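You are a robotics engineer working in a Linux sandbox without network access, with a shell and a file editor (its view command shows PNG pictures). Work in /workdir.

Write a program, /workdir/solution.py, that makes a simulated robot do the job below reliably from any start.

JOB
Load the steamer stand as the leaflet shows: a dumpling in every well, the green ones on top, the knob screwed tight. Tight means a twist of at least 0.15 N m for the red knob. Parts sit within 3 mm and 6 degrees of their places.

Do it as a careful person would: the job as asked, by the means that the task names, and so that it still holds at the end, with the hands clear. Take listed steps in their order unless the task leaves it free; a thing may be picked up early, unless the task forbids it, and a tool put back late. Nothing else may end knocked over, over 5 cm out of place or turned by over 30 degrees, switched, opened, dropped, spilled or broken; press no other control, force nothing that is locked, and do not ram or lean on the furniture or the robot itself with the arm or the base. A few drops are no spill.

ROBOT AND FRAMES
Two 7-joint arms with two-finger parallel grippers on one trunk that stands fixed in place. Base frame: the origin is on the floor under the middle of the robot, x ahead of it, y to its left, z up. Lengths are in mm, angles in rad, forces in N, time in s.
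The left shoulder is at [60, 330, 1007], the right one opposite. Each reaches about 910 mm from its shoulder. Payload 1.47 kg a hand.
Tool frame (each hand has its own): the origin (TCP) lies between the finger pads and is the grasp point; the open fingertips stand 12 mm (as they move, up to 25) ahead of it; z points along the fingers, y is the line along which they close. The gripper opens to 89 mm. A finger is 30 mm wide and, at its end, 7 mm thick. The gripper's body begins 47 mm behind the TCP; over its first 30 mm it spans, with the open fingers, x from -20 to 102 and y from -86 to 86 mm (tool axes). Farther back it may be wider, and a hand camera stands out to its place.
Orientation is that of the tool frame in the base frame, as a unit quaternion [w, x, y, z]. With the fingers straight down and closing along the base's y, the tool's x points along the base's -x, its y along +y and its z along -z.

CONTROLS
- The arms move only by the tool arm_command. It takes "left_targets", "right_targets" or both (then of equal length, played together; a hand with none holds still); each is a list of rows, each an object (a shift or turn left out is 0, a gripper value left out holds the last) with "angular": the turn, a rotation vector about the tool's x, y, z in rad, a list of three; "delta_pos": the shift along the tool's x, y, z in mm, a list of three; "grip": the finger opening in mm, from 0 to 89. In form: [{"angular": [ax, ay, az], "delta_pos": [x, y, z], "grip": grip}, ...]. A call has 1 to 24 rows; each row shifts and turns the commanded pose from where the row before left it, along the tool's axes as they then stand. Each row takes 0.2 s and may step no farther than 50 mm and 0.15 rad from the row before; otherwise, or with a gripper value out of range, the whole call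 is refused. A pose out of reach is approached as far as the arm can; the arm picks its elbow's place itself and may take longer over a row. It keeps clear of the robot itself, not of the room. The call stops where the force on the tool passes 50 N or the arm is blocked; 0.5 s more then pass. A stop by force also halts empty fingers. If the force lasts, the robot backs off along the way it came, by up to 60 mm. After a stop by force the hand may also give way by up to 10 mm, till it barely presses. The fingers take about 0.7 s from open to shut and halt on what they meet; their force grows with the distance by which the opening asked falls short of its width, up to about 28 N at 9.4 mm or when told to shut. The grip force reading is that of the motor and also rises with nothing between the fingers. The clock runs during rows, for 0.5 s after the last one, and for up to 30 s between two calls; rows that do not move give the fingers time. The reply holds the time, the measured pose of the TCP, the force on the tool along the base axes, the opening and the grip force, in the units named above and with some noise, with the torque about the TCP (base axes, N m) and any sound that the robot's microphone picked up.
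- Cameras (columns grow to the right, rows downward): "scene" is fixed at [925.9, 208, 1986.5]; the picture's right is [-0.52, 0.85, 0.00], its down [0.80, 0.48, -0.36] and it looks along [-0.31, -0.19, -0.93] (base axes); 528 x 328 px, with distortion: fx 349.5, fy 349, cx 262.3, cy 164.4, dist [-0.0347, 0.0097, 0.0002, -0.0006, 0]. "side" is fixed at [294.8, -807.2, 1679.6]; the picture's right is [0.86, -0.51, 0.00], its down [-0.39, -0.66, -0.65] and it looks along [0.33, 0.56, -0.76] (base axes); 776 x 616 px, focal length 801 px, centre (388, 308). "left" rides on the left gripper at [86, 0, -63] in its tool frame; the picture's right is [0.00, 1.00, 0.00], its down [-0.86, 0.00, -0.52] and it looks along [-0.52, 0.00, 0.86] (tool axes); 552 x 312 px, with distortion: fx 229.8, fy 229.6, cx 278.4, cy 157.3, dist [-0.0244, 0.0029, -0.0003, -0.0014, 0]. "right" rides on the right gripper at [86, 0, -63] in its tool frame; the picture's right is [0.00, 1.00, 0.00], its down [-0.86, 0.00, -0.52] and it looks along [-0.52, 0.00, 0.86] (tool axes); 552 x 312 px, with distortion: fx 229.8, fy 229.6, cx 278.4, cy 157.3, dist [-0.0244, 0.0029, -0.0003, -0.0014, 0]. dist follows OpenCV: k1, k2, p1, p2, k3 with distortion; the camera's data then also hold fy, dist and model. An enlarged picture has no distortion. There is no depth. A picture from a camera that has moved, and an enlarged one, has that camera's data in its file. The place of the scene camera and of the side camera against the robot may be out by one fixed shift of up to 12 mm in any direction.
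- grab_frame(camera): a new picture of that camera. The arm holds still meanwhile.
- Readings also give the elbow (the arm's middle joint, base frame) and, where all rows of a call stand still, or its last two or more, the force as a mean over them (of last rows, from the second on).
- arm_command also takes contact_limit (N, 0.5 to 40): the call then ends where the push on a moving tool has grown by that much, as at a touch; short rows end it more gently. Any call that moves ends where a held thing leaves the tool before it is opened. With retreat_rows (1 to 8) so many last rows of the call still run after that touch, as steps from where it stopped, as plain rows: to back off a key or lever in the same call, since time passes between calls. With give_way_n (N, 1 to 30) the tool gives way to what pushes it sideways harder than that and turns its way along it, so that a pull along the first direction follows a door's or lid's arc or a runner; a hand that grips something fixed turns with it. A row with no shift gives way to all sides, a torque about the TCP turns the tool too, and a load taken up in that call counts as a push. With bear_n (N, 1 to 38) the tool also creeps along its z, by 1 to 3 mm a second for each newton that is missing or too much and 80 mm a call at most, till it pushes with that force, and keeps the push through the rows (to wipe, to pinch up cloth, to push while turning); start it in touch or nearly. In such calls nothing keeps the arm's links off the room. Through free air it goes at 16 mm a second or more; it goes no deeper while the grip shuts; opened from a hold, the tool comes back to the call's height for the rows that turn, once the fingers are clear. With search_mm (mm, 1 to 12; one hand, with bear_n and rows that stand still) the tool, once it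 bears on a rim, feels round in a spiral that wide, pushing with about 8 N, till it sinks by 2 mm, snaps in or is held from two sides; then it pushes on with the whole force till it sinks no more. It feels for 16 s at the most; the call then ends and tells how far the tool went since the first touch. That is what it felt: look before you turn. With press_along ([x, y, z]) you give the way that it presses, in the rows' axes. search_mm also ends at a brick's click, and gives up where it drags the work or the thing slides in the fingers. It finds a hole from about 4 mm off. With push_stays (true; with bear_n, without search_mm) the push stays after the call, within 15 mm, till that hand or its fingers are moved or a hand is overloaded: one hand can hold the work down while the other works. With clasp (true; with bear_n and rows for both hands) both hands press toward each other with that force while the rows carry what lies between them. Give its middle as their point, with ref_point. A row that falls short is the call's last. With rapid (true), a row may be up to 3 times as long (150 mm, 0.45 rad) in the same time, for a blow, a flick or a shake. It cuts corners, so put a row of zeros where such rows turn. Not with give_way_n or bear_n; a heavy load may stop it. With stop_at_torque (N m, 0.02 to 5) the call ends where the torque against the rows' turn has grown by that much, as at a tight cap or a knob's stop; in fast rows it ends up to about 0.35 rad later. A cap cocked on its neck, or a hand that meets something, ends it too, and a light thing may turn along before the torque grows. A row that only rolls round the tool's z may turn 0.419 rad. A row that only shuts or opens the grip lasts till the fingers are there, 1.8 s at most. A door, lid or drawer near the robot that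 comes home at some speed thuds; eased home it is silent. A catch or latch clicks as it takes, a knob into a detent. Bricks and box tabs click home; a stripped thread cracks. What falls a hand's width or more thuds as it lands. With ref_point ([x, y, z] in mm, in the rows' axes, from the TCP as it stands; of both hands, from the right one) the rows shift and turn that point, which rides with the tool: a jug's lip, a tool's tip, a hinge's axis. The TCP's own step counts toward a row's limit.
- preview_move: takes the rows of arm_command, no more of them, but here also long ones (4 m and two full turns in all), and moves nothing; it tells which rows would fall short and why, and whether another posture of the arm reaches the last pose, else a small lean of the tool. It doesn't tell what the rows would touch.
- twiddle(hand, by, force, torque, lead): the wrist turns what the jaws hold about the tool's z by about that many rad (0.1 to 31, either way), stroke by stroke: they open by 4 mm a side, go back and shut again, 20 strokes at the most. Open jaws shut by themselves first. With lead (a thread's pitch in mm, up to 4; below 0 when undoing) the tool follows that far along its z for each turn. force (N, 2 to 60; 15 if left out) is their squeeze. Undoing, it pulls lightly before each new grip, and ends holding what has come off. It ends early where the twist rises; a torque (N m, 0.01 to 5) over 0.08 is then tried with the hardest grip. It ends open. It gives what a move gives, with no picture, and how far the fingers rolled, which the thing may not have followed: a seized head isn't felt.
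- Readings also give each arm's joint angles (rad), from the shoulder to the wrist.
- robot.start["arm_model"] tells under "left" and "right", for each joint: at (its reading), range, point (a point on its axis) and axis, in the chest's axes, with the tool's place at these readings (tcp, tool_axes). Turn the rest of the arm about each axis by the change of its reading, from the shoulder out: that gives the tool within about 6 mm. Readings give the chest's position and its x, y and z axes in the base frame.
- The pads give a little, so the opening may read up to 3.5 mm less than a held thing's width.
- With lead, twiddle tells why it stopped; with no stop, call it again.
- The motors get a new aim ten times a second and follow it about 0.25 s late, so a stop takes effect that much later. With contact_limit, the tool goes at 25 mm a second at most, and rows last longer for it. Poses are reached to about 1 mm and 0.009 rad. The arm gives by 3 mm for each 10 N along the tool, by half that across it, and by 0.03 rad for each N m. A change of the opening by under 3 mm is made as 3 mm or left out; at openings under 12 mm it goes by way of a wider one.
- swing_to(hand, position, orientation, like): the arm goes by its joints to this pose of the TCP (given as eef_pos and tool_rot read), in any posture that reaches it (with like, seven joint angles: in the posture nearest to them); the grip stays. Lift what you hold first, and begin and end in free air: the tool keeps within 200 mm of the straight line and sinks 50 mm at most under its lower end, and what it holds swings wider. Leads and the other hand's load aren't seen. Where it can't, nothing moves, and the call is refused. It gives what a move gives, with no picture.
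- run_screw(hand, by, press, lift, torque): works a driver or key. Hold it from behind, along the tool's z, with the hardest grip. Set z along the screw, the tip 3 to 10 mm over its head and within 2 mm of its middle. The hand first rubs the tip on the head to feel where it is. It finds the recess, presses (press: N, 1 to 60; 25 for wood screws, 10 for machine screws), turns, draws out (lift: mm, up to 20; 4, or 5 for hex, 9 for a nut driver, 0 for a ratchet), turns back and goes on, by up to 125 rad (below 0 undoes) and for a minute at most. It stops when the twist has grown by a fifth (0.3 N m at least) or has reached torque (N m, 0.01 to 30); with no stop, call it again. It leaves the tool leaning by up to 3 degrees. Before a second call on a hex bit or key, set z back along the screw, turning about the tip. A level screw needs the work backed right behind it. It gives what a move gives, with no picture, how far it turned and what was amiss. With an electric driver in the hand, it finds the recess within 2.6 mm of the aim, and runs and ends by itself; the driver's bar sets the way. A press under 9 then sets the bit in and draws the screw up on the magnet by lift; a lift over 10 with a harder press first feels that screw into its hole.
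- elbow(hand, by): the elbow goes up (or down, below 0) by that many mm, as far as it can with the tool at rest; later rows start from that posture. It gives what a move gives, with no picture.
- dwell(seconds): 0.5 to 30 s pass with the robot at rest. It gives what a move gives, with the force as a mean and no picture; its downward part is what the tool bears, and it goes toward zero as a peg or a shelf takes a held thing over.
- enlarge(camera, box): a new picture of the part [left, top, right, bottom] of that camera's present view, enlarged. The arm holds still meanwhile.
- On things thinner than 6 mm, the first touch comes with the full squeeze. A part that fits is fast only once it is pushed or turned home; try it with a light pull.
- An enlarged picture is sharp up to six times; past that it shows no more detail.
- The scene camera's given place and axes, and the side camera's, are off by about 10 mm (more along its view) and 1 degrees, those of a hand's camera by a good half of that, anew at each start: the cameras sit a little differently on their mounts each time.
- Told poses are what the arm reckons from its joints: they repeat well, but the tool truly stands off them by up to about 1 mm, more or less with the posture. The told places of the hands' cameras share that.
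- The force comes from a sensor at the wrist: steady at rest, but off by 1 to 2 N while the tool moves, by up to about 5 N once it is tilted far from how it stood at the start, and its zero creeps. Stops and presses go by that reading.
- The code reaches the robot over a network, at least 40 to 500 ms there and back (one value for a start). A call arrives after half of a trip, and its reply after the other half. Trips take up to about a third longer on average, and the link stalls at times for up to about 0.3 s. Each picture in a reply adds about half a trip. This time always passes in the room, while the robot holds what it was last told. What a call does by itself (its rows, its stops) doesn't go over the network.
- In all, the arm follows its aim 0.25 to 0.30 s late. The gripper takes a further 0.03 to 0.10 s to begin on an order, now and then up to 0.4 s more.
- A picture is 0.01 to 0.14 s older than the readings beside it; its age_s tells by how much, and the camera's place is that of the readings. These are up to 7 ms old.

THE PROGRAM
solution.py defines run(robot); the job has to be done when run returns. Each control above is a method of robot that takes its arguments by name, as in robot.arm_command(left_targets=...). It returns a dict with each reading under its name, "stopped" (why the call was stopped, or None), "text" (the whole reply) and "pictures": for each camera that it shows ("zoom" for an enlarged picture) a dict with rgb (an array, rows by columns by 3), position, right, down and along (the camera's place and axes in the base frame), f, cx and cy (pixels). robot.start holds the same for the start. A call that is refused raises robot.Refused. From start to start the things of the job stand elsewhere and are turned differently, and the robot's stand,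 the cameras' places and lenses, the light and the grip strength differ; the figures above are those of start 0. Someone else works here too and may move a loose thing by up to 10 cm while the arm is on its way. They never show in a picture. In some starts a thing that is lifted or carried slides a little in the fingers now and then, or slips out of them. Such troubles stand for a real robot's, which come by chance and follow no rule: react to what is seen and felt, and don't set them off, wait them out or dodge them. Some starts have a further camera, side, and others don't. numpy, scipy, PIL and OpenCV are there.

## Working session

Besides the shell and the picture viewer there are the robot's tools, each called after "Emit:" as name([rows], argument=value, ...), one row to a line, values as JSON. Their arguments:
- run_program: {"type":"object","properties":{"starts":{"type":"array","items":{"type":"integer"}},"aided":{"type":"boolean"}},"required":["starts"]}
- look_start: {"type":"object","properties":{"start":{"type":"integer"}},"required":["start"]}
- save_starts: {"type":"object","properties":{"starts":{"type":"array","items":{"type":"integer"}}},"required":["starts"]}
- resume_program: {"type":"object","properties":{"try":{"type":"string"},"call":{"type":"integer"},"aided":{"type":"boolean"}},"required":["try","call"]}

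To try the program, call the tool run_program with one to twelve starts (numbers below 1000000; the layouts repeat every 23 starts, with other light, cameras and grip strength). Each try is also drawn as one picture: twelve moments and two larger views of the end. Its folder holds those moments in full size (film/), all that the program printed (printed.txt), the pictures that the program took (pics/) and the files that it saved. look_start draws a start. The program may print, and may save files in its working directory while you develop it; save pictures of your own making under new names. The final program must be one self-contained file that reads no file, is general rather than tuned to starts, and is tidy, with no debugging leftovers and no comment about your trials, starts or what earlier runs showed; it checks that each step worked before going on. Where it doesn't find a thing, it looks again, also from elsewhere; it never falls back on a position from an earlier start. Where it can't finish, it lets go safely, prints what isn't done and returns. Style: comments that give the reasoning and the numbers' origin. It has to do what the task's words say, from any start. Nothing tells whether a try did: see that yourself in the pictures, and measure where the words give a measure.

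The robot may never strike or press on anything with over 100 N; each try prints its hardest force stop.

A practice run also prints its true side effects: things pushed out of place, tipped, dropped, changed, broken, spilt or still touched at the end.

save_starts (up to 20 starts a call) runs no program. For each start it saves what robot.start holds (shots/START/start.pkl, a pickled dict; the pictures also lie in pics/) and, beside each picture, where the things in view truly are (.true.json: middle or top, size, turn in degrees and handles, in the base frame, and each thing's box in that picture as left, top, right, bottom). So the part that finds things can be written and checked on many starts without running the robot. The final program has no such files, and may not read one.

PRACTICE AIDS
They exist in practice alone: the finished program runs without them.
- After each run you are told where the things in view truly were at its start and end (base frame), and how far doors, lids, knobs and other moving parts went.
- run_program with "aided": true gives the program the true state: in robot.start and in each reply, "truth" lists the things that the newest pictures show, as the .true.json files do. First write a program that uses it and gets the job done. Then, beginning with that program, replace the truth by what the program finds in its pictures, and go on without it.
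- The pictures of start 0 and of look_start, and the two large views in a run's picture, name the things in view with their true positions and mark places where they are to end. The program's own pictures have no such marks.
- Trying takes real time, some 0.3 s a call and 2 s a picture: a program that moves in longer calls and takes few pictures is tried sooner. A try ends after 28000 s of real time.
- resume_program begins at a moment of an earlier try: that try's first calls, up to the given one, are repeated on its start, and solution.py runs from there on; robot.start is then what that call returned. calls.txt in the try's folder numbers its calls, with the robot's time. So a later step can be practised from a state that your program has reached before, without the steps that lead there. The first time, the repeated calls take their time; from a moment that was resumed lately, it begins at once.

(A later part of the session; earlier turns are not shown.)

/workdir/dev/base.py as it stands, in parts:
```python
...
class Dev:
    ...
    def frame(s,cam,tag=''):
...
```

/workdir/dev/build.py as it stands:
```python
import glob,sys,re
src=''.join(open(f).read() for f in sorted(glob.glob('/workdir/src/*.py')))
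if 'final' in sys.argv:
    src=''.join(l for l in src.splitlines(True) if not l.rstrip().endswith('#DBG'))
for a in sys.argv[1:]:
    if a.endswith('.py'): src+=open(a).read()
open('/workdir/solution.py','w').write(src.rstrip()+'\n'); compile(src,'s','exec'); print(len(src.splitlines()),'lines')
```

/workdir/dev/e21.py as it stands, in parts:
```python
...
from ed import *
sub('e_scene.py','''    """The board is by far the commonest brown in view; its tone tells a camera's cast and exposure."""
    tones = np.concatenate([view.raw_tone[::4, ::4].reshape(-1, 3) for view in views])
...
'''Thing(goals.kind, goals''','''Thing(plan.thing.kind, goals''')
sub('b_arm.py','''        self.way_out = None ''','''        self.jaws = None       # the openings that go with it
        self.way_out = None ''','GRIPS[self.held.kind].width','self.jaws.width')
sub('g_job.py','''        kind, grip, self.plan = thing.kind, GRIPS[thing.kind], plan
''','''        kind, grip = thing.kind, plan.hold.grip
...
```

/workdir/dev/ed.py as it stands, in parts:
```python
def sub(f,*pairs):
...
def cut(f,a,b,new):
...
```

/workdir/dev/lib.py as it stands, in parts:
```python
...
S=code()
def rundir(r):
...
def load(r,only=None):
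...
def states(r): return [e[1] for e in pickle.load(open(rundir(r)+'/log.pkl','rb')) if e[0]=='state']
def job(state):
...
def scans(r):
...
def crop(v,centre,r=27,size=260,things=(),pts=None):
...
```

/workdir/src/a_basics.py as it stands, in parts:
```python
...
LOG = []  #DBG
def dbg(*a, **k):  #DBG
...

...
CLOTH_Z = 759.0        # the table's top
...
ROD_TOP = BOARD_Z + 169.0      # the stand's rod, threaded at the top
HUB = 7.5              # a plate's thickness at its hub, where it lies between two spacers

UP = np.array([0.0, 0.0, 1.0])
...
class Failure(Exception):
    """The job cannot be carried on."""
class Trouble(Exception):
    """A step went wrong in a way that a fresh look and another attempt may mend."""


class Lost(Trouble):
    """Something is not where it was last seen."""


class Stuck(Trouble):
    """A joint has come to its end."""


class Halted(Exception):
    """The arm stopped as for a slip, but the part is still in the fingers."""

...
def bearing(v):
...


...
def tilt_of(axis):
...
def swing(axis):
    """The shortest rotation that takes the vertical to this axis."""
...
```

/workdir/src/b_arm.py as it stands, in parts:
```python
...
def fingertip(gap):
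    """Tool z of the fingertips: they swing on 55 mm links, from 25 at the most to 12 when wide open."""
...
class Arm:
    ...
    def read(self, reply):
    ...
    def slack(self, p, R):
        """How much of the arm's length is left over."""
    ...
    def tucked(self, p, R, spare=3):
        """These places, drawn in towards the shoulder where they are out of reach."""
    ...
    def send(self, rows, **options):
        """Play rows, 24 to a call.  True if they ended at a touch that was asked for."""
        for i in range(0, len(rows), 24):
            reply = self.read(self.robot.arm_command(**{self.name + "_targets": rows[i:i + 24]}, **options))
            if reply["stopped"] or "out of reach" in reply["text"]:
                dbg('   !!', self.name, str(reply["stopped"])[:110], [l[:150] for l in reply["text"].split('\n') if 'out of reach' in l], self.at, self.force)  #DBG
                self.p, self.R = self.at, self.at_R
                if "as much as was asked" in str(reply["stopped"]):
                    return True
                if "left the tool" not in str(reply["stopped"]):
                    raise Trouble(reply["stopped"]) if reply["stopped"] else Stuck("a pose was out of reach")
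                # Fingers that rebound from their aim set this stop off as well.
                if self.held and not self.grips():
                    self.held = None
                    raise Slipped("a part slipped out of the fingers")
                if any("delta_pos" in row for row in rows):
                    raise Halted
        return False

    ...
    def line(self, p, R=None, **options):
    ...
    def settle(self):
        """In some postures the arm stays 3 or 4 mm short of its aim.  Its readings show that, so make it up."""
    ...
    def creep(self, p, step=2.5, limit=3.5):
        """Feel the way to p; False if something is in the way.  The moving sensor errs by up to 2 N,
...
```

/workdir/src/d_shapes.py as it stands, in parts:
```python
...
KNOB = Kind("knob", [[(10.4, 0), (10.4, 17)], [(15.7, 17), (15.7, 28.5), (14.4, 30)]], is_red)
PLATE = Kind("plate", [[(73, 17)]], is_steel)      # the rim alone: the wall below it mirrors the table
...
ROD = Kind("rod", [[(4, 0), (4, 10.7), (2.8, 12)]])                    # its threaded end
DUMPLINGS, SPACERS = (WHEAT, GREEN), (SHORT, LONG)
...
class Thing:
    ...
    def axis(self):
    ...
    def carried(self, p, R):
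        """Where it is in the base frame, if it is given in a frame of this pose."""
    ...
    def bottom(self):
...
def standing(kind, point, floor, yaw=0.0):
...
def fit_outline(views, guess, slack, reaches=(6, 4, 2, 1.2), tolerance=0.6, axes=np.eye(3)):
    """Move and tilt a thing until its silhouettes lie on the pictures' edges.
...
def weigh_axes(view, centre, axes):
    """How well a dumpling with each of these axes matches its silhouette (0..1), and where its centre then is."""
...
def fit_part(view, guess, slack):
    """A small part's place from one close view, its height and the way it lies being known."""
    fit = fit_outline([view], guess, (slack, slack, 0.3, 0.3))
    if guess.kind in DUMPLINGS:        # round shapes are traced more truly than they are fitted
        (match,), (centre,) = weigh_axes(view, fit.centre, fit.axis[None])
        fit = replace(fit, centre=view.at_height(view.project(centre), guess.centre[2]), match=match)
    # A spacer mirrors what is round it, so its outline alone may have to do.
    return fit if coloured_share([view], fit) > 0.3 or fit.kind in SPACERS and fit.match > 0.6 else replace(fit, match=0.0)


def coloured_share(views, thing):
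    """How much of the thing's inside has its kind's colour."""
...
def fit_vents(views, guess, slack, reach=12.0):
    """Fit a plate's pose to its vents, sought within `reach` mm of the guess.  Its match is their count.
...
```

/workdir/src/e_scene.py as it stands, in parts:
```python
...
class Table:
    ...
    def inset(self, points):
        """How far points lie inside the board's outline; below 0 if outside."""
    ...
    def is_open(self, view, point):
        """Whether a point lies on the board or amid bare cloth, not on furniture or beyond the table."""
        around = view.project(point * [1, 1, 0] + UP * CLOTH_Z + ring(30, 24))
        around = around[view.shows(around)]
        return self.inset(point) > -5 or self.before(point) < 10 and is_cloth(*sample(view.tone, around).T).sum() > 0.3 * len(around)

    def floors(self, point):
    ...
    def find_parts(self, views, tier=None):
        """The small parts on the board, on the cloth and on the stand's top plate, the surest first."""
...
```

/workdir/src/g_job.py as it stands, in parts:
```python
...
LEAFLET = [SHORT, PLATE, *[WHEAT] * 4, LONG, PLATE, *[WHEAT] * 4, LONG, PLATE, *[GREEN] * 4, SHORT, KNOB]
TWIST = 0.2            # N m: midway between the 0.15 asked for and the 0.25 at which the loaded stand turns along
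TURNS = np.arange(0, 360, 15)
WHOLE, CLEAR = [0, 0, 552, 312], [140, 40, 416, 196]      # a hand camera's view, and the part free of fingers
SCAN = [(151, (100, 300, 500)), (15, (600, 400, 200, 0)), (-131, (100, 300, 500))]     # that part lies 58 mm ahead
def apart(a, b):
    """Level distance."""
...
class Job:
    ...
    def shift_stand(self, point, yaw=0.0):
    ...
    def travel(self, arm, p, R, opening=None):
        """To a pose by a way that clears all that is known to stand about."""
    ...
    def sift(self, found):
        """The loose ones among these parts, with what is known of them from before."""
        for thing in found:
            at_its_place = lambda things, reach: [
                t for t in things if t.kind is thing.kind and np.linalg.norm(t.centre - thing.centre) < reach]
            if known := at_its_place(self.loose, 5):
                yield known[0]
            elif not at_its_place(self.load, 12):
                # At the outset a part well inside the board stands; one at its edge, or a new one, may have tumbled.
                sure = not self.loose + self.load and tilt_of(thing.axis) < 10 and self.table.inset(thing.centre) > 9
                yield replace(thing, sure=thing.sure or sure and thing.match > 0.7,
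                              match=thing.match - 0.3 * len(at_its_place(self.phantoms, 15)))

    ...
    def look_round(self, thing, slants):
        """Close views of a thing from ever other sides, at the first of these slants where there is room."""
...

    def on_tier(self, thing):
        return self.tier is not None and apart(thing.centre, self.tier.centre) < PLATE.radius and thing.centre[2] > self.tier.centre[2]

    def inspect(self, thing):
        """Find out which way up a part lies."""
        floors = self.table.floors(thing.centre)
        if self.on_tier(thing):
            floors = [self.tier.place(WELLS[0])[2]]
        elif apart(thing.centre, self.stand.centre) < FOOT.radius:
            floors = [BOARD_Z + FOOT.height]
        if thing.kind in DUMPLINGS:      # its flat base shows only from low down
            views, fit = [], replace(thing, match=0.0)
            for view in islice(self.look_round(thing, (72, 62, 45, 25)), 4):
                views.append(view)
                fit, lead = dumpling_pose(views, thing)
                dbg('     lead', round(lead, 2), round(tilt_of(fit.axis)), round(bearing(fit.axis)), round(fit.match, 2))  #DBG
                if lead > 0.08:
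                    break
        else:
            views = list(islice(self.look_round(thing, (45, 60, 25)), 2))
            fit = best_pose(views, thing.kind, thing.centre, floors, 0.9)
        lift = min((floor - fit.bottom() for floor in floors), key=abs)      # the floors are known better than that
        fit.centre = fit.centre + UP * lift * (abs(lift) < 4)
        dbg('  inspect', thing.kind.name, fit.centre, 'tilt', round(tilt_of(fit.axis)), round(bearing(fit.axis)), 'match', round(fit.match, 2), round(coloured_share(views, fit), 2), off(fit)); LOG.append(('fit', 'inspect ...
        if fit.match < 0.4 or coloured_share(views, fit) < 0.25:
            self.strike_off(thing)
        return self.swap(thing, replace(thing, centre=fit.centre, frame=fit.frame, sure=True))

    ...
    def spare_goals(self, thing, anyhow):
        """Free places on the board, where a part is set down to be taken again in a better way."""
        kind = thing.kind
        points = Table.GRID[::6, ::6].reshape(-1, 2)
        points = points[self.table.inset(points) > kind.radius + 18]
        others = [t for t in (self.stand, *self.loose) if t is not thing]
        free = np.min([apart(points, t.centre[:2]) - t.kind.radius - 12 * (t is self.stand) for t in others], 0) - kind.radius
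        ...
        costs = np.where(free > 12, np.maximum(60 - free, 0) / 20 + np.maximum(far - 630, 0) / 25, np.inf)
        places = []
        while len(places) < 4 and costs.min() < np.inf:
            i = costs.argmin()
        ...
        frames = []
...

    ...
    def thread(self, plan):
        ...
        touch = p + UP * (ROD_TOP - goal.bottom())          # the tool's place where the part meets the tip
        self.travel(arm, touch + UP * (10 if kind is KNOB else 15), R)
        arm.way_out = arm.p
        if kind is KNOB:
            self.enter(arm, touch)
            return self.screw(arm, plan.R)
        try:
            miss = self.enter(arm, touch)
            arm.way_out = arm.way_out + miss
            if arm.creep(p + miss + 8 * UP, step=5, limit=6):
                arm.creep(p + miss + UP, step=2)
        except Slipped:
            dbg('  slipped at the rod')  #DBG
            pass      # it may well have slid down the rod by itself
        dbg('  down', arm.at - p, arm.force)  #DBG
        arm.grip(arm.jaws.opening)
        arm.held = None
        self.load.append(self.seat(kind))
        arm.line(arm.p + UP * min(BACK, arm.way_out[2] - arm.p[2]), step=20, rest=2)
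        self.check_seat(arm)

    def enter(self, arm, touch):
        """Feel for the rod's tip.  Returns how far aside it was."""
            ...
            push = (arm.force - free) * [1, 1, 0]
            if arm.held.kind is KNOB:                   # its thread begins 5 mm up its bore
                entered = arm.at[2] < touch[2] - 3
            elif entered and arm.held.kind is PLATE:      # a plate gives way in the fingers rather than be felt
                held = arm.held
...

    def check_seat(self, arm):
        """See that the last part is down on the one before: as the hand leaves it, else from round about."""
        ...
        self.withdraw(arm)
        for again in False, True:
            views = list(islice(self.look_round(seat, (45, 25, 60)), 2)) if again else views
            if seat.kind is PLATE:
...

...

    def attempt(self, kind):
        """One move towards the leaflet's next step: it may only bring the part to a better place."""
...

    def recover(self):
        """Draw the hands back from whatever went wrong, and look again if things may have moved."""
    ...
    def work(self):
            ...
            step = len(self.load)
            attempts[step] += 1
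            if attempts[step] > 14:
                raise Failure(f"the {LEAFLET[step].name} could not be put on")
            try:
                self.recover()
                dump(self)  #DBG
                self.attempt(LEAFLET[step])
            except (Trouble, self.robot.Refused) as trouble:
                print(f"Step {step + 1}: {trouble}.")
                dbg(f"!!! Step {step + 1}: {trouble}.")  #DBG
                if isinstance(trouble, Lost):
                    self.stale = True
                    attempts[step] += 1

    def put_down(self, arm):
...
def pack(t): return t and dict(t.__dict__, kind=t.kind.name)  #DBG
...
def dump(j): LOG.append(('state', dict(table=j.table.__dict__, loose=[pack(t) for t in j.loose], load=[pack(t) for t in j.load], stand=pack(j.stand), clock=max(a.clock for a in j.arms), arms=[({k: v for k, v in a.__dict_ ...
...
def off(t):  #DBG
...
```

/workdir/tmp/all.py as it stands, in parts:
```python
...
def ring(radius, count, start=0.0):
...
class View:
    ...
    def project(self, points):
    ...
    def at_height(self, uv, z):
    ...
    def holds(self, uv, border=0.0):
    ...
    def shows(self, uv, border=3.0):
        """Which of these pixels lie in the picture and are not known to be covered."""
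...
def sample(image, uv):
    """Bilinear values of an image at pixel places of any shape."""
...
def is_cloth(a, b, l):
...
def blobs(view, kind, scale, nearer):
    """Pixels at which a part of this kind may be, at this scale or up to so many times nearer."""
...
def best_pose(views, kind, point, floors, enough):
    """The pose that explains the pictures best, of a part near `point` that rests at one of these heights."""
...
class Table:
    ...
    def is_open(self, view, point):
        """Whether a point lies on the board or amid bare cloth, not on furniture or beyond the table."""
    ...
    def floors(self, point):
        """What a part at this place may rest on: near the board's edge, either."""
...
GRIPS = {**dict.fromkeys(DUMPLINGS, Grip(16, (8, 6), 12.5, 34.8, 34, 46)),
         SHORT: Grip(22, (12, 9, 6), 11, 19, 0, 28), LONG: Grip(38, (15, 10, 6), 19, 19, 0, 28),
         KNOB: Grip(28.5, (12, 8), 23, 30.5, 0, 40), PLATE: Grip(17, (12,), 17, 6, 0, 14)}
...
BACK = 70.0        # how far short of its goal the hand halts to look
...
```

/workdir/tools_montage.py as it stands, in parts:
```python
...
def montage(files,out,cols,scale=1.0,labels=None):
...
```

View /workdir/runs/036_start96/film.png

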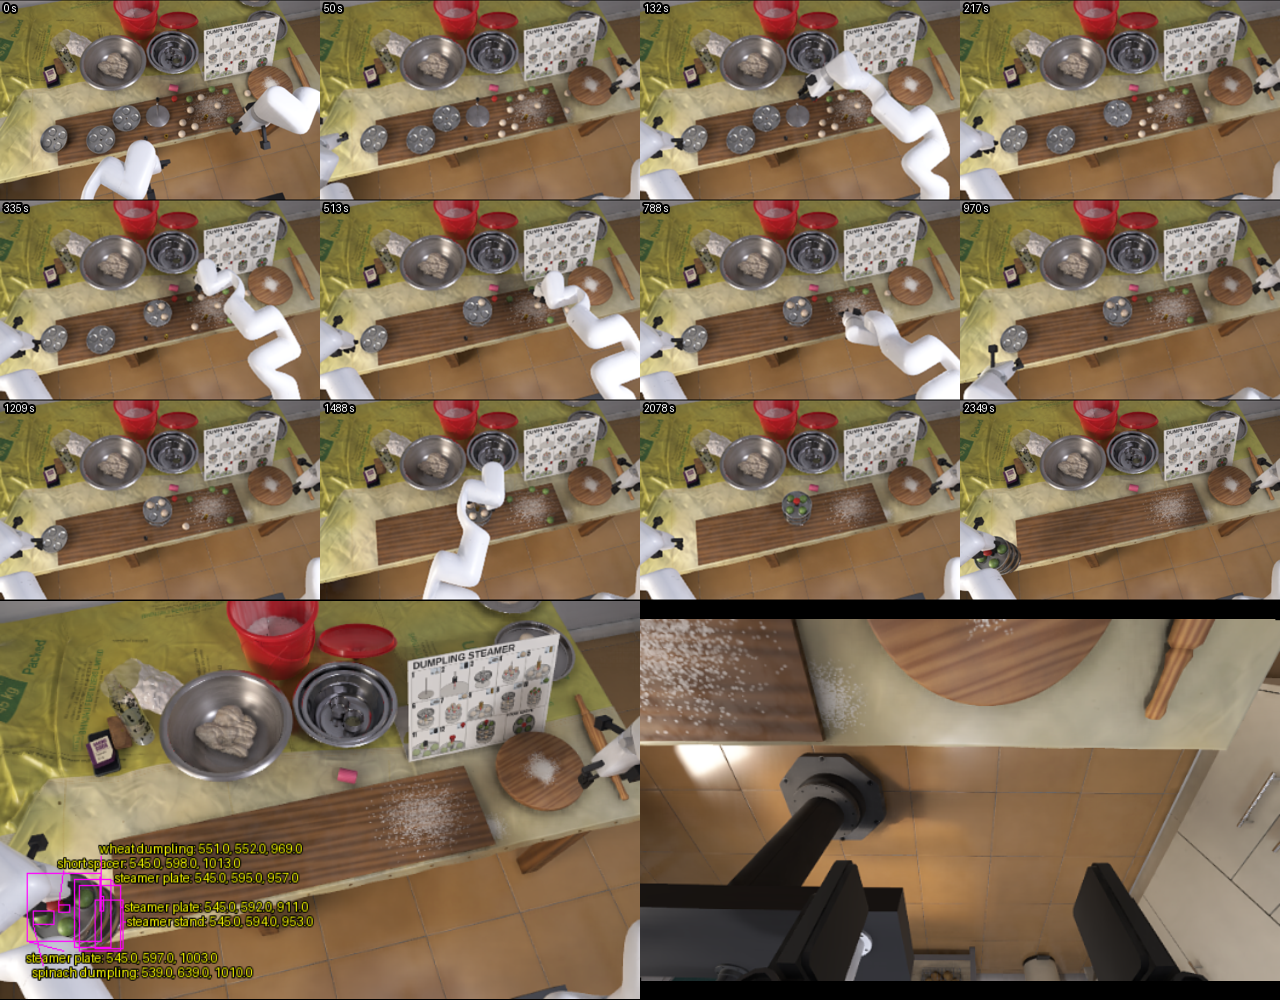

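```bash
cd /workdir && cp -r src tmp/src_036 && cat > tmp/e.py <<'E'
import sys; sys.path.insert(0,'dev')
from ed import *
sub('d_shapes.py','''    if guess.kind in DUMPLINGS:        # round shapes are traced more truly than they are fitted
        (match,), (centre,) = weigh_axes(view, fit.centre, fit.axis[None])
        fit = replace(fit, centre=view.at_height(view.project(centre), guess.centre[2]), match=match)
''','''    if guess.kind in DUMPLINGS:        # round shapes are traced more truly than they are fitted, unless partly hidden
        (match,), (centre,) = weigh_axes(view, fit.centre, fit.axis[None])
        if match > min(fit.match, 0.65):
            fit = replace(fit, centre=view.at_height(view.project(centre), guess.centre[2]), match=match)
''')
sub('a_basics.py','''    """A step went wrong in a way that a fresh look and another attempt may mend."""


class Lost(Trouble):
    """Something is not where it was last seen."""
''','''    """A step went wrong in a way that a fresh look and another attempt may mend."""
    weight = 1         # how many attempts it uses up


class Lost(Trouble):
    """Something is not where it was last seen."""
    weight = 2


class Bumped(Lost):
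    """The arm ran into something, so it must not try the same many times."""
    weight = 9
''')
sub('b_arm.py','raise Trouble(reply["stopped"]) if reply["stopped"]','raise Bumped(reply["stopped"]) if reply["stopped"]')
sub('g_job.py','''TURNS = np.arange(0, 360, 15)
''','''ATTEMPTS = 24          # for each step; a dumpling that lies on its top takes four even if all goes well
TURNS = np.arange(0, 360, 15)
''',
'''            attempts[step] += 1
            if attempts[step] > 14:
                raise Failure(f"the {LEAFLET[step].name} could not be put on")
            try:
                self.recover()
                dump(self)  #DBG
                self.attempt(LEAFLET[step])
''','''            if attempts[step] >= ATTEMPTS:
                raise Failure(f"the {LEAFLET[step].name} could not be put on")
            try:
                self.recover()
                dump(self)  #DBG
                self.attempt(LEAFLET[step])
                attempts[step] += 1
''',
'''                if isinstance(trouble, Lost):
                    self.stale = True
                    attempts[step] += 1
''','''                self.stale |= isinstance(trouble, Lost)
                attempts[step] += getattr(trouble, "weight", 1)
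''',
'''            elif not at_its_place(self.load, 12):
''','''            elif not at_its_place(self.load, 12) and not self.on_rod(thing):
''',
'''    def on_tier(self, thing):
''','''    def on_rod(self, thing):
        """A loose part can't come nearer to the rod's axis than its own radius and the rod's."""
        return apart(thing.centre, self.stand.centre) < thing.kind.radius + ROD.radius - 1

    def on_tier(self, thing):
''',
'''        if fit.match < 0.4 or coloured_share(views, fit) < 0.25:
''','''        if fit.match < 0.4 or coloured_share(views, fit) < 0.25 or self.on_rod(fit):
''',
'''        places = []
        while len(places) < 4''','''        if tilt_of(thing.axis) > 50:       # it may roll by 40 mm, and must not get to the table's edge
            costs += np.maximum(self.table.before(points) + 85, 0) / 12
        places = []
        while len(places) < 4''',
'''        self.travel(arm, touch + UP * (10 if kind is KNOB else 15), R)
        arm.way_out = arm.p
        if kind is KNOB:
            self.enter(arm, touch)
            return self.screw(arm, plan.R)
        try:
            miss = self.enter(arm, touch)
            arm.way_out = arm.way_out + miss
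            if arm.creep(p + miss + 8 * UP, step=5, limit=6):
                arm.creep(p + miss + UP, step=2)
        except Slipped:
            dbg('  slipped at the rod')  #DBG
            pass      # it may well have slid down the rod by itself
        dbg('  down', arm.at - p, arm.force)  #DBG
        arm.grip(arm.jaws.opening)
        arm.held = None
        self.load.append(self.seat(kind))
        arm.line(arm.p + UP * min(BACK, arm.way_out[2] - arm.p[2]), step=20, rest=2)
        self.check_seat(arm)
''','''        above = touch + UP * (10 if kind is KNOB else 15)
        try:
            self.travel(arm, above, R)
            arm.way_out = above
            miss = self.enter(arm, touch)
            arm.way_out = above + miss
            if kind is KNOB:
                self.shift_stand(arm.held.carried(arm.at, arm.at_R).centre)
            elif arm.creep(p + miss + 8 * UP, step=5, limit=6):
                arm.creep(p + miss + UP, step=2)
        except Slipped:       # right over the rod, it may well have slid on by itself
            dbg('  slipped at the rod', arm.at - touch)  #DBG
            if apart(arm.at, touch) > 6:
                raise
            arm.way_out = above
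        dbg('  down', arm.at - p, arm.force)  #DBG
        arm.grip(arm.jaws.opening)
        arm.held = None
        if kind is KNOB:
            self.screw(arm)
        else:
            arm.line(arm.p + UP * min(BACK, arm.way_out[2] - arm.p[2]), step=20, rest=2)
        self.load.append(self.seat(kind))
        self.check_seat(arm)
''')
cut('g_job.py','''        for again in False, True:
            views = list(islice''','''    def attempt(self, kind):''','''        for play in 0.7, 6:       # mm; if it isn't found at once, the stand may have been pushed along
            views = list(islice(self.look_round(seat, (45, 25, 60)), 2)) if play > 1 else views
            if seat.kind is PLATE:
                fit = fit_vents(views, seat, (play + 1, play + 1, 5, 3, 10))
            else:
                fit = fit_outline(views, seat, (play, play, 5, 0.3), (6 + play, 6, 4, 2, 1.2)[play < 1:])
            found = fit.match >= (8 if seat.kind is PLATE else 0.5)
            dbg('  seated', fit.centre - seat.centre, round(fit.match, 2), 'tilt', round(tilt_of(fit.axis), 1), 'yaw', round(bearing(fit.frame[:, 0]), 1), off(fit)); LOG.append(('fit', 'seated', [v.n for v in views], pack(fit)))  #DBG
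            if found and abs(fit.centre[2] - seat.centre[2]) < 4:      # 3 mm allowed, and 1 for the measurement
                if play > 1:
                    self.shift_stand(fit.centre)
                if seat.kind is PLATE:
                    self.load[-1] = standing(PLATE, fit.centre, seat.bottom(), bearing(fit.frame[:, 0]))
                return
        self.load.pop()
        if found or seat.kind is KNOB:       # a knob that has come tight is on the rod, whatever the pictures say
            raise Failure(f"the {seat.kind.name} is on the rod, but is not seen down in its place")
        raise Lost(f"the {seat.kind.name} is not on the rod")

    def screw(self, arm):
        """Turn the knob, which sits on the rod's tip, till the wrist feels the twist that is asked for."""
        # Unless the wrist turns about the rod itself, the stand walks.  So the hand stands upright and takes
        # the knob anew, as far up the fingers as its reach calls for.
        seat, grip = self.seat(KNOB), GRIPS[KNOB]
        R = swing(-arm.R[:, 2]).T @ arm.R
        homes = seat.centre + np.outer(grip.top - KNOB.height / 2 + fingertip(grip.width) - np.array([12, 18, 24]), UP)
        starts = homes + UP * (ROD_TOP - THREAD_START - seat.bottom())
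        best = np.minimum(arm.slack(starts, R), 8).argmax()
        arm.way_out = arm.tucked(starts[best] + 20 * UP, R, 1)
        arm.line(starts[best], R, step=5, rest=1)
        arm.settle()
        for _ in range(6):       # it takes six turns, and a call makes two or three
            before = arm.at
            reply = arm.read(self.robot.twiddle(hand=arm.name, by=25, force=15, torque=TWIST, lead=1.25))
            dbg('  twiddle', reply["stopped"], arm.at - starts[best], arm.gap, [l for l in reply["text"].split('\\n') if not l.startswith(('left_', 'right_', 'chest'))])  #DBG
            arm.p, arm.R = arm.at, arm.at_R
            drift = (arm.at - before) * [1, 1, 0]       # the hand follows the stand if that slides
            arm.way_out = arm.way_out + drift
            if "rose to the torque asked for" in str(reply["stopped"]):
                return
            if arm.gap < KNOB.radius:
                raise Lost("the knob came off the rod")
            if arm.creep(np.r_[arm.p[:2], homes[best, 2] + 3]):        # the open hand keeps up with the sinking knob
                arm.settle()
        raise Failure("the knob turns and turns without coming tight")

''')
sub('a_basics.py','''HUB = 7.5 ''','''THREAD_START = 5.0     # the knob's thread (M8, pitch 1.25) begins this far up its bore
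HUB = 7.5 ''')
sub('g_job.py','''            if arm.held.kind is KNOB:                   # its thread begins 5 mm up its bore
                entered = arm.at[2] < touch[2] - 3
''','''            if arm.held.kind is KNOB:
                entered = arm.at[2] < touch[2] - THREAD_START + 2
''')
E
python3 tmp/e.py && python3 dev/build.py && cat dev/ed.py && grep -n "state" dev/*.py | grep -i "dump\|write" | head; head -5 runs/036_start21/calls.txt; grep -n "twiddle" runs/036_start21/calls.txt
```

```text
2116 lines
def sub(f,*pairs):
    f='/workdir/src/'+f; s=open(f).read()
    for a,b in zip(pairs[::2],pairs[1::2]):
        assert s.count(a)==1,(f,a,s.count(a))
        s=s.replace(a,b)
    open(f,'w').write(s)
def cut(f,a,b,new):
    "replace from the start of a up to the start of b"
    f='/workdir/src/'+f; s=open(f).read(); assert s.count(a)==1,(a,s.count(a)); i=s.index(a); k=s.index(b,i+1) if b else len(s)
    open(f,'w').write(s[:i]+new+s[k:])
1 5.5 s arm_command
2 6.9 s elbow
3 8.7 s swing_to
4 14.3 s arm_command
5 16.0 s elbow
939:939 1712.0 s twiddle
941:941 1776.3 s twiddle
944:944 1814.8 s twiddle
```

```bash
cd /workdir && cat > dev/resume.py <<'E'
"usage: resume.py run clock : writes tmp/state.pkl for the last state at or before that clock, and tells the call"
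from lib import *
r=sys.argv[1]; st=[s for s in states(r) if s['clock']<=float(sys.argv[2])][-1]
pickle.dump(st,open('tmp/state.pkl','wb'))
print(len(st['load']),st['clock'],[l for l in open(rundir(r)+'/calls.txt') if abs(float(l.split()[1])-st['clock'])<3])
E
grep -n "^20 knob" runs/036_start21/dbg.txt | cut -c1-160; python3 dev/resume.py 036_start21 1640
```

```text
277:20 knob right [570.   5. 784.] tilt 0 pitch 20 [ 0.   0.  24.7] ('aside', array([570., -55., 784.]), 0) mark -1.8 clock 1529.6 plan 14.8
287:20 knob left [570. -56. 784.] tilt 0 pitch 0 [ 0.   0.  24.7] ('final', np.float64(943.0), 2) mark -2.8 clock 1511.8 plan 10.9
311:20 knob left [692.  50. 929.] tilt 88 pitch -52 [ 5.   0.  24.7] ('aside', array([570., -55., 784.]), 0) mark -6.7 clock 1961.6 plan 15.5
19 1577.4 ['894 1574.5 s arm_command\n', '895 1575.8 s arm_command\n', '896 1577.4 s arm_command\n', '897 1578.8 s arm_command\n', '898 1580.1 s arm_command\n']
```

Emit:
resume_program(try="036_start21", call=896, aided=true)

```text
start 21: the program ran to its end; ended at 1822 s after 52 calls; force stops 0; side effects: none; picture: runs/037_start21/film.png
truly, at the start (base frame, mm): steamer stand middle [678.0, 40.0, 853.0], turned -90.0 degrees; short spacer middle [555.0, 59.0, 780.0], turned -133.0 degrees; steamer plate middle [643.0, 582.0, 777.0], turned 166.0 degrees; wheat dumpling middle [577.0, -211.0, 783.0], turned -140.0 degrees; wheat dumpling middle [659.0, -291.0, 783.0], turned 71.0 degrees; wheat dumpling middle [557.0, 141.0, 783.0], turned 149.0 degrees; wheat dumpling middle [792.0, -164.0, 779.0], turned -71.0 degrees; long spacer middle [663.0, -50.0, 788.0], turned 26.0 degrees; steamer plate middle [616.0, 352.0, 777.0], turned -70.0 degrees; wheat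 dumpling middle [721.0, -66.0, 783.0], turned 50.0 degrees; wheat dumpling middle [555.0, -55.0, 783.0], turned -121.0 degrees; wheat dumpling middle [571.0, -479.0, 774.0], turned 102.0 degrees; wheat dumpling middle [725.0, -178.0, 783.0], turned 178.0 degrees; long spacer middle [596.0, -108.0, 788.0], turned -119.0 degrees; steamer plate middle [700.0, 204.0, 777.0], turned -50.0 degrees; spinach dumpling middle [549.0, -284.0, 783.0], turned -64.0 degrees
truly, at the end (base frame, mm): steamer stand middle [678.0, 41.0, 853.0], turned -96.0 degrees; short spacer middle [678.0, 42.0, 792.0], turned -117.0 degrees; steamer plate middle [678.0, 42.0, 903.0], turned 173.0 degrees; wheat dumpling middle [651.0, 75.0, 821.0], turned -126.0 degrees; wheat dumpling middle [713.0, 70.0, 867.0], turned 143.0 degrees; wheat dumpling middle [712.0, 67.0, 821.0], turned 143.0 degrees; wheat dumpling middle [645.0, 16.0, 867.0], turned -47.0 degrees; long spacer middle [679.0, 41.0, 830.0], turned -36.0 degrees; steamer plate middle [679.0, 42.0, 857.0], turned -96.0 degrees; wheat dumpling middle [705.0, 8.0, 821.0], turned 67.0 degrees; wheat dumpling middle [706.0, 8.0, 867.0], turned -107.0 degrees; wheat dumpling middle [651.0, 75.0, 867.0], turned -66.0 degrees; wheat dumpling middle [644.0, 15.0, 821.0], turned 177.0 degrees; long spacer middle [679.0, 42.0, 876.0], turned -144.0 degrees; steamer plate middle [678.0, 41.0, 811.0], turned -97.0 degrees; spinach dumpling middle [704.0, 9.0, 913.0], turned -75.0 degrees
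The stand is loaded and its knob is tight.
real 335
```

```bash
cd /workdir && cut -c1-200 runs/037_start21/dbg.txt; cat dev/t2.py; grep -n "^survey" runs/036_start110/dbg.txt | cut -c1-220
```

```text
  inspect knob [570.3  -55.96 784.  ] tilt 0 0 match 0.98 0.89 
20 knob left [570. -56. 784.] tilt 0 pitch 0 [ 0.   0.  24.7] ('final', np.float64(943.0), 2) mark -2.8 clock 1511.8 plan 10.1
  hover [-0.07  0.09  0.01] 0.93 
   settle [ 0.17  0.67 -0.18] [ 0.47 -0.23 -0.08] 
  grip 31.6 28.0 err [-0.53 -0.63  0.72]
  rim [-0.3   0.14  0.06] 0.77 <[-0.2  -0.91 -0.44] 0 179.0>
  rod [-0.17  0.02  0.01] 0.98 [678.63  40.11 932.01]
  held [-0.31 -0.06 26.45] moved [ 0.45 -0.06 -0.45] turn [ 0.13  0.75 -0.  ] 0.95 31.6 
   settle [-0.33  0.28  0.23] 
   !! left stopped in row 13 (left hand): the force on the tool changed by as much as was asked; the commanded pose now l [] [677.7  39.4 974.5] [ 2.3 -0.8  0.6]
   !! left stopped in row 5 (left hand): the force on the tool changed by as much as was asked; the commanded pose now li [] [677.7  39.4 974.5] [ 3.  -0.9  0. ]
  enter [0. 0.] True [ 0.17 -0.02 -5.27] [ 3.  -0.9  0. ] [ 3.1 -1.9]
  down [ 0.17 -0.02  5.08] [ 3.  -0.9  0. ]
   settle [-0.25 -0.19  2.72] [ 0.55  0.91 -0.48] [-0.35 -0.29  0.62] 
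  twiddle None [-0.25  0.11 -2.68] 46.0 ['clock: 1710.4', 'fingers rolled: 17.104', 'strokes: 6']
   settle [ 0.1  -0.1   0.52] 
  twiddle None [ 0.25  0.11 -9.08] 45.6 ['clock: 1773.1', 'fingers rolled: 15.708', 'strokes: 6']
   settle [ 0.   -1.    0.22] [0.   0.1  0.22] 
  twiddle the twist at the wrist rose to the torque asked for [ 0.35 -0.29 -7.18] 46.8 ['clock: 1811.6', 'fingers rolled: 4.939', 'strokes: 4', 'stopped: the twist at the wrist rose to the torque aske
  seated [0.22 0.41 2.02] 0.79 tilt 0.0 yaw 43.7 <[ 0.87 -1.41 37.52] 0 173.0>
from lib import *
r='034_start21'
sc=scans(r); Z,W=sc[-1]
j=job(states(r)[-1])
ims=[]
for v in Z[:26]:
    if v.C[1]<0 and v.C[0]>700:
        scale=float(v.scale(v.at_height(v.centre,779)))
        for uv in S.blobs(v,S.GREEN,scale,1.6):
            p=v.at_height(uv,773)
            t=S.best_pose([v],S.GREEN,p,j.table.floors(p),.72)
            around=v.project(p*[1,1,0]+S.UP*759+S.ring(30,24)); around=around[v.shows(around)]
            print(v.C.round(),p.round(),j.table.is_open(v,p),round(t.match,2),round(S.coloured_share([v],t),2), S.sample(v.tone,around).mean(0))
        im=bgr(v); im[S.colour_mask(v,S.is_cloth)]//=2; im[S.colour_mask(v,S.GREEN.colour)]=(255,0,0); ims.append(cv2.resize(im,(500,283)))
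montage(ims,'tmp/m1.png',3,1)
3:survey [622.63  46.05 775.  ] 26 [('wheat', [0.97, 0.97, 0.96, 0.96, 0.9, 0.85, 0.84, 0.83]), ('green', [0.99, 0.86, 0.78]), ('short', [0.92, 0.87]), ('long ', [0.9, 0.89]), ('knob', [0.92]), ('plate', [92.0, 66.0, 64.
244:survey [622.71  46.29 775.  ] 26 [('wheat', [0.44, 0.22]), ('green', []), ('short', [0.87]), ('long ', []), ('knob', [1.0]), ('plate', [])]
246:survey [623.13  46.03 775.  ] 20 [('wheat', []), ('green', [0.81]), ('short', [0.87]), ('long ', []), ('knob', [1.0]), ('plate', [])]
```

View /workdir/runs/037_start21/film.png

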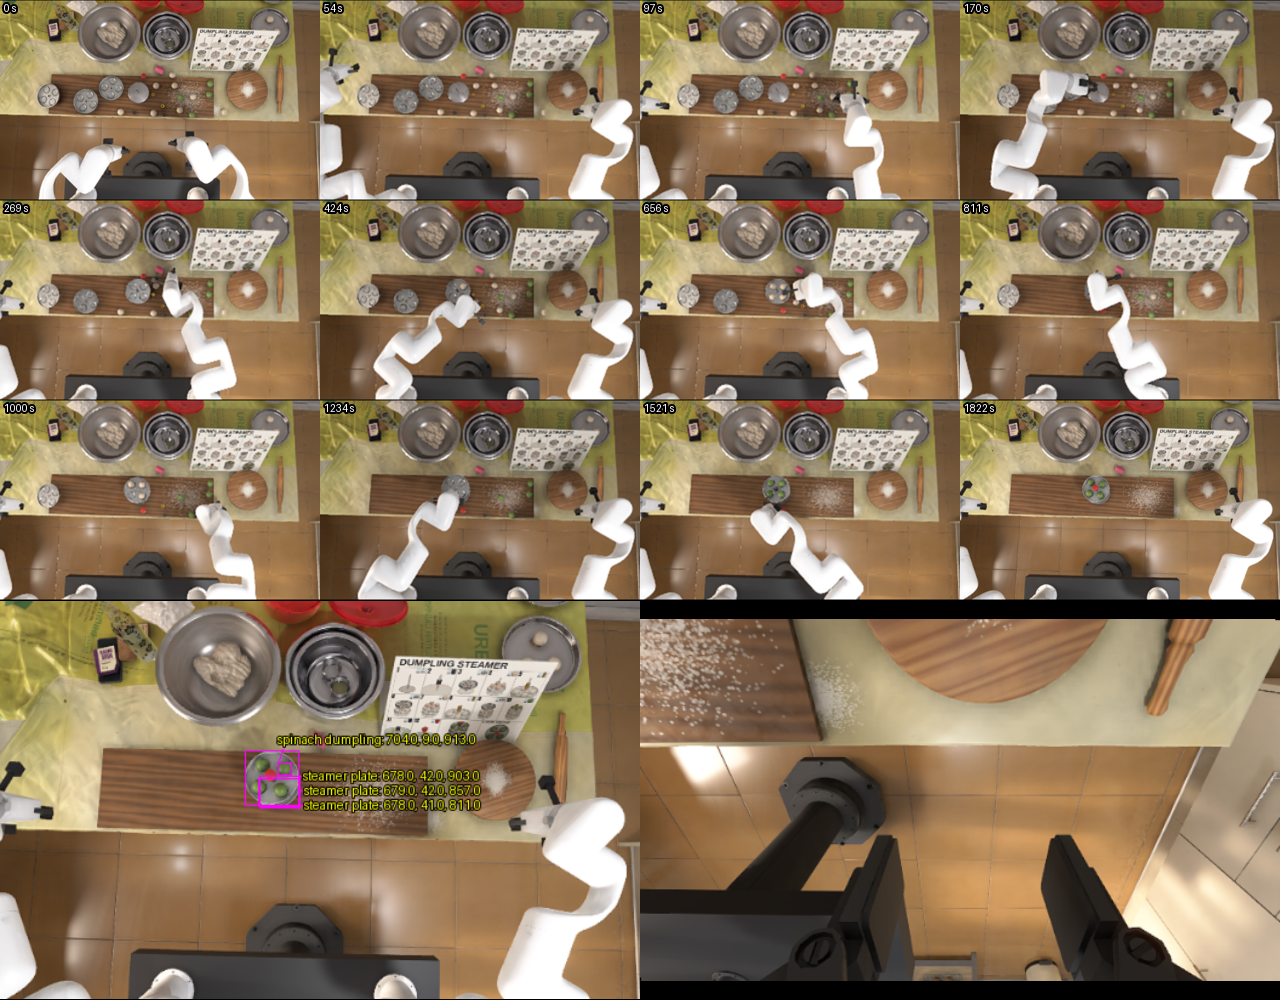

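```bash
cd /workdir && python3 - <<'E'
import glob,re,numpy as np
rows=[]
for f in glob.glob('runs/03[56]_*/dbg.txt'):
    z=[float(re.search(r'\[(.*?)\]',l).group(1).split()[2]) for l in open(f) if l.startswith('  seated')]
    if len(z)==8: rows.append(z)
rows=np.array(rows); print(len(rows)); print(rows.mean(0).round(2)); print(rows.min(0)); print(rows.max(0))
E
cat > dev/t2.py <<'E'
"usage: t2.py run kind x y : why a part at this place is or isn't found in each survey"
from lib import *
r=sys.argv[1]; kind=getattr(S,sys.argv[2]); P=np.array([float(sys.argv[3]),float(sys.argv[4]),778])
sc=scans(r); j=job(states(r)[-1]); ims=[]; lab=[]
for k,(Z,W) in enumerate(sc):
  for v in Z:
    if v.holds(v.project(P),-10):
        scale=float(v.scale(v.at_height(v.centre,779)))
        print(k,v.n,v.C.round(),'pixel',v.project(P).round(),v.size,'tint',v.camera.tint,'tone',S.sample(v.tone,v.project(P+S.ring(8,12))).mean(0))
        for uv in S.blobs(v,kind,scale,1.6):
            p=v.at_height(uv,778)
            if S.apart(p,P)>30: continue
            t=S.best_pose([v],kind,p,j.table.floors(p),.72)
            print('     ',p.round(),v.holds(uv,11*scale),j.table.is_open(v,p),round(t.match,2),round(S.coloured_share([v],t),2))
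        ims.append(crop(v,P,45,220)); lab.append(f'{k} {v.n}')
montage(ims,'tmp/m1.png',5,1,lab)
E
python3 dev/t2.py 036_start110 GREEN 528 -426
```

```text
15
[-0.47  0.26  0.08  0.71  1.03  1.22  1.06  1.34]
[-3.52 -0.56 -0.57 -0.18 -0.06  0.55 -0.23  0.19]
[0.95 1.32 1.32 1.68 2.55 2.2  2.32 2.91]
0 33 [ 471. -415. 1109.] pixel [290. 158.] [552 315] tint [ 0.43 -0.48  4.19] tone [-0.48 -0.18  0.43]
      [ 528. -425.  778.] True False 0.87 1.0
1 173 [ 471. -375. 1108.] pixel [349. 159.] [552 315] tint [ 0.43 -0.48  4.26] tone [-0.49 -0.21  0.66]
      [ 529. -425.  778.] True False 0.82 1.0
1 204 [ 470. -248. 1109.] pixel [519. 159.] [552 315] tint [ 0.43 -0.48  4.26] tone [-0.49 -0.2   0.79]
      [ 529. -426.  778.] True True 0.77 1.0
1 205 [ 471. -448. 1109.] pixel [246. 158.] [552 315] tint [ 0.43 -0.48  4.26] tone [-0.47 -0.16  0.34]
      [ 529. -424.  778.] True True 0.93 1.0
```

```bash
cd /workdir && cat > tmp/e.py <<'E'
import sys; sys.path.insert(0,'dev')
from ed import *
sub('a_basics.py','HUB = 7.5 ','HUB = 8.0 ')
sub('e_scene.py','''        around = view.project(point * [1, 1, 0] + UP * CLOTH_Z + ring(30, 24))
        around = around[view.shows(around)]
        return self.inset(point) > -5 or self.before(point) < 10 and is_cloth(*sample(view.tone, around).T).sum() > 0.3 * len(around)
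''','''        around = point * [1, 1, 0] + UP * CLOTH_Z + ring(30, 24)
        around = around[view.shows(view.project(around))]
        bare = (self.inset(around) > 0) | is_cloth(*sample(view.tone, view.project(around)).T)
        return self.inset(point) > -5 or self.before(point) < 10 and bare.sum() > 0.3 * len(around)
''')
sub('g_job.py','''            if found and abs(fit.centre[2] - seat.centre[2]) < 4:      # 3 mm allowed, and 1 for the measurement
''','''            # 3 mm are allowed, and 1 for the measurement.  Its image in the steel below may make it seem low.
            if found and -8 < fit.centre[2] - seat.centre[2] < 4:
''')
E
python3 tmp/e.py; cat > dev/t9.py <<'E'
"first survey of each run, anew"
from lib import *
for r in sys.argv[1:]:
    Z,W=scans(r)[0]; j=job(states(r)[0])
    F=j.table.find_parts(Z)
    print(r[-12:],[(k.name[:5],[round(float(t.match),2) for t in F if t.kind is k][n-1:]) for k,n in zip(S.SMALL,(8,4,2,2,1))],flush=True)
E
(python3 dev/t9.py runs/036_* > tmp/a.txt &  python3 dev/t9.py runs/035_* > tmp/b.txt; wait); cat tmp/a.txt tmp/b.txt
```

```text
/036_start10 [('wheat', [0.82]), ('green', [0.81]), ('short', [0.77]), ('long ', [0.86]), ('knob', [0.84])]
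036_start100 [('wheat', [0.82, 0.49, 0.22]), ('green', [0.76]), ('short', [0.85]), ('long ', [0.92]), ('knob', [0.95])]
036_start110 [('wheat', [0.83]), ('green', [0.82]), ('short', [0.87]), ('long ', [0.89]), ('knob', [0.92])]
/036_start19 [('wheat', [0.86]), ('green', [0.9]), ('short', [0.77]), ('long ', [0.91]), ('knob', [0.94])]
s/036_start2 [('wheat', [0.85, 0.44, 0.34, 0.13]), ('green', [0.81]), ('short', [0.69]), ('long ', [0.93]), ('knob', [0.91])]
/036_start21 [('wheat', [0.76, 0.44]), ('green', [0.86]), ('short', [0.9]), ('long ', [0.94]), ('knob', [0.94])]
s/036_start6 [('wheat', [0.76]), ('green', [0.81]), ('short', [0.88]), ('long ', [0.92]), ('knob', [0.98])]
s/036_start7 [('wheat', [0.81]), ('green', [0.8]), ('short', [0.92]), ('long ', [0.89]), ('knob', [0.97])]
s/036_start9 [('wheat', [0.81, 0.56, 0.36, 0.24, 0.18]), ('green', [0.8]), ('short', [0.95]), ('long ', [0.91]), ('knob', [0.98])]
/036_start96 [('wheat', [0.77, 0.35, 0.21]), ('green', [0.76]), ('short', [0.94]), ('long ', [0.8]), ('knob', [0.93])]
035_start100 [('wheat', [0.82, 0.65, 0.5]), ('green', [0.75]), ('short', [0.87]), ('long ', [0.91]), ('knob', [0.96])]
035_start101 [('wheat', [0.8]), ('green', [0.78]), ('short', [0.93]), ('long ', [0.89]), ('knob', [0.98])]
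035_start102 [('wheat', [0.88, 0.37, -0.28]), ('green', [0.83]), ('short', [0.69, 0.61]), ('long ', [0.87]), ('knob', [0.46])]
035_start104 [('wheat', [0.85]), ('green', [0.74]), ('short', [0.63]), ('long ', [0.84]), ('knob', [0.93])]
035_start106 [('wheat', [0.84]), ('green', [0.81]), ('short', [0.81]), ('long ', [0.85]), ('knob', [0.97])]
035_start107 [('wheat', [0.72]), ('green', [0.78]), ('short', [0.92]), ('long ', [0.88]), ('knob', [0.93])]
035_start108 [('wheat', [0.85]), ('green', [0.8]), ('short', [0.8]), ('long ', [0.92]), ('knob', [0.91])]Traceback (most recent call last):
  File "/workdir/dev/t9.py", line 4, in <module>
    Z,W=scans(r)[0]; j=job(states(r)[0])
                           ~~~~~~~~~^^^
IndexError: list index out of range
```

```bash
cd /workdir && python3 dev/build.py && df -h /workdir | tail -1 && du -sh runs
```

```text
2118 lines
/dev/vda        252G  4.6G   77G   6% /
2.9G	runs
```

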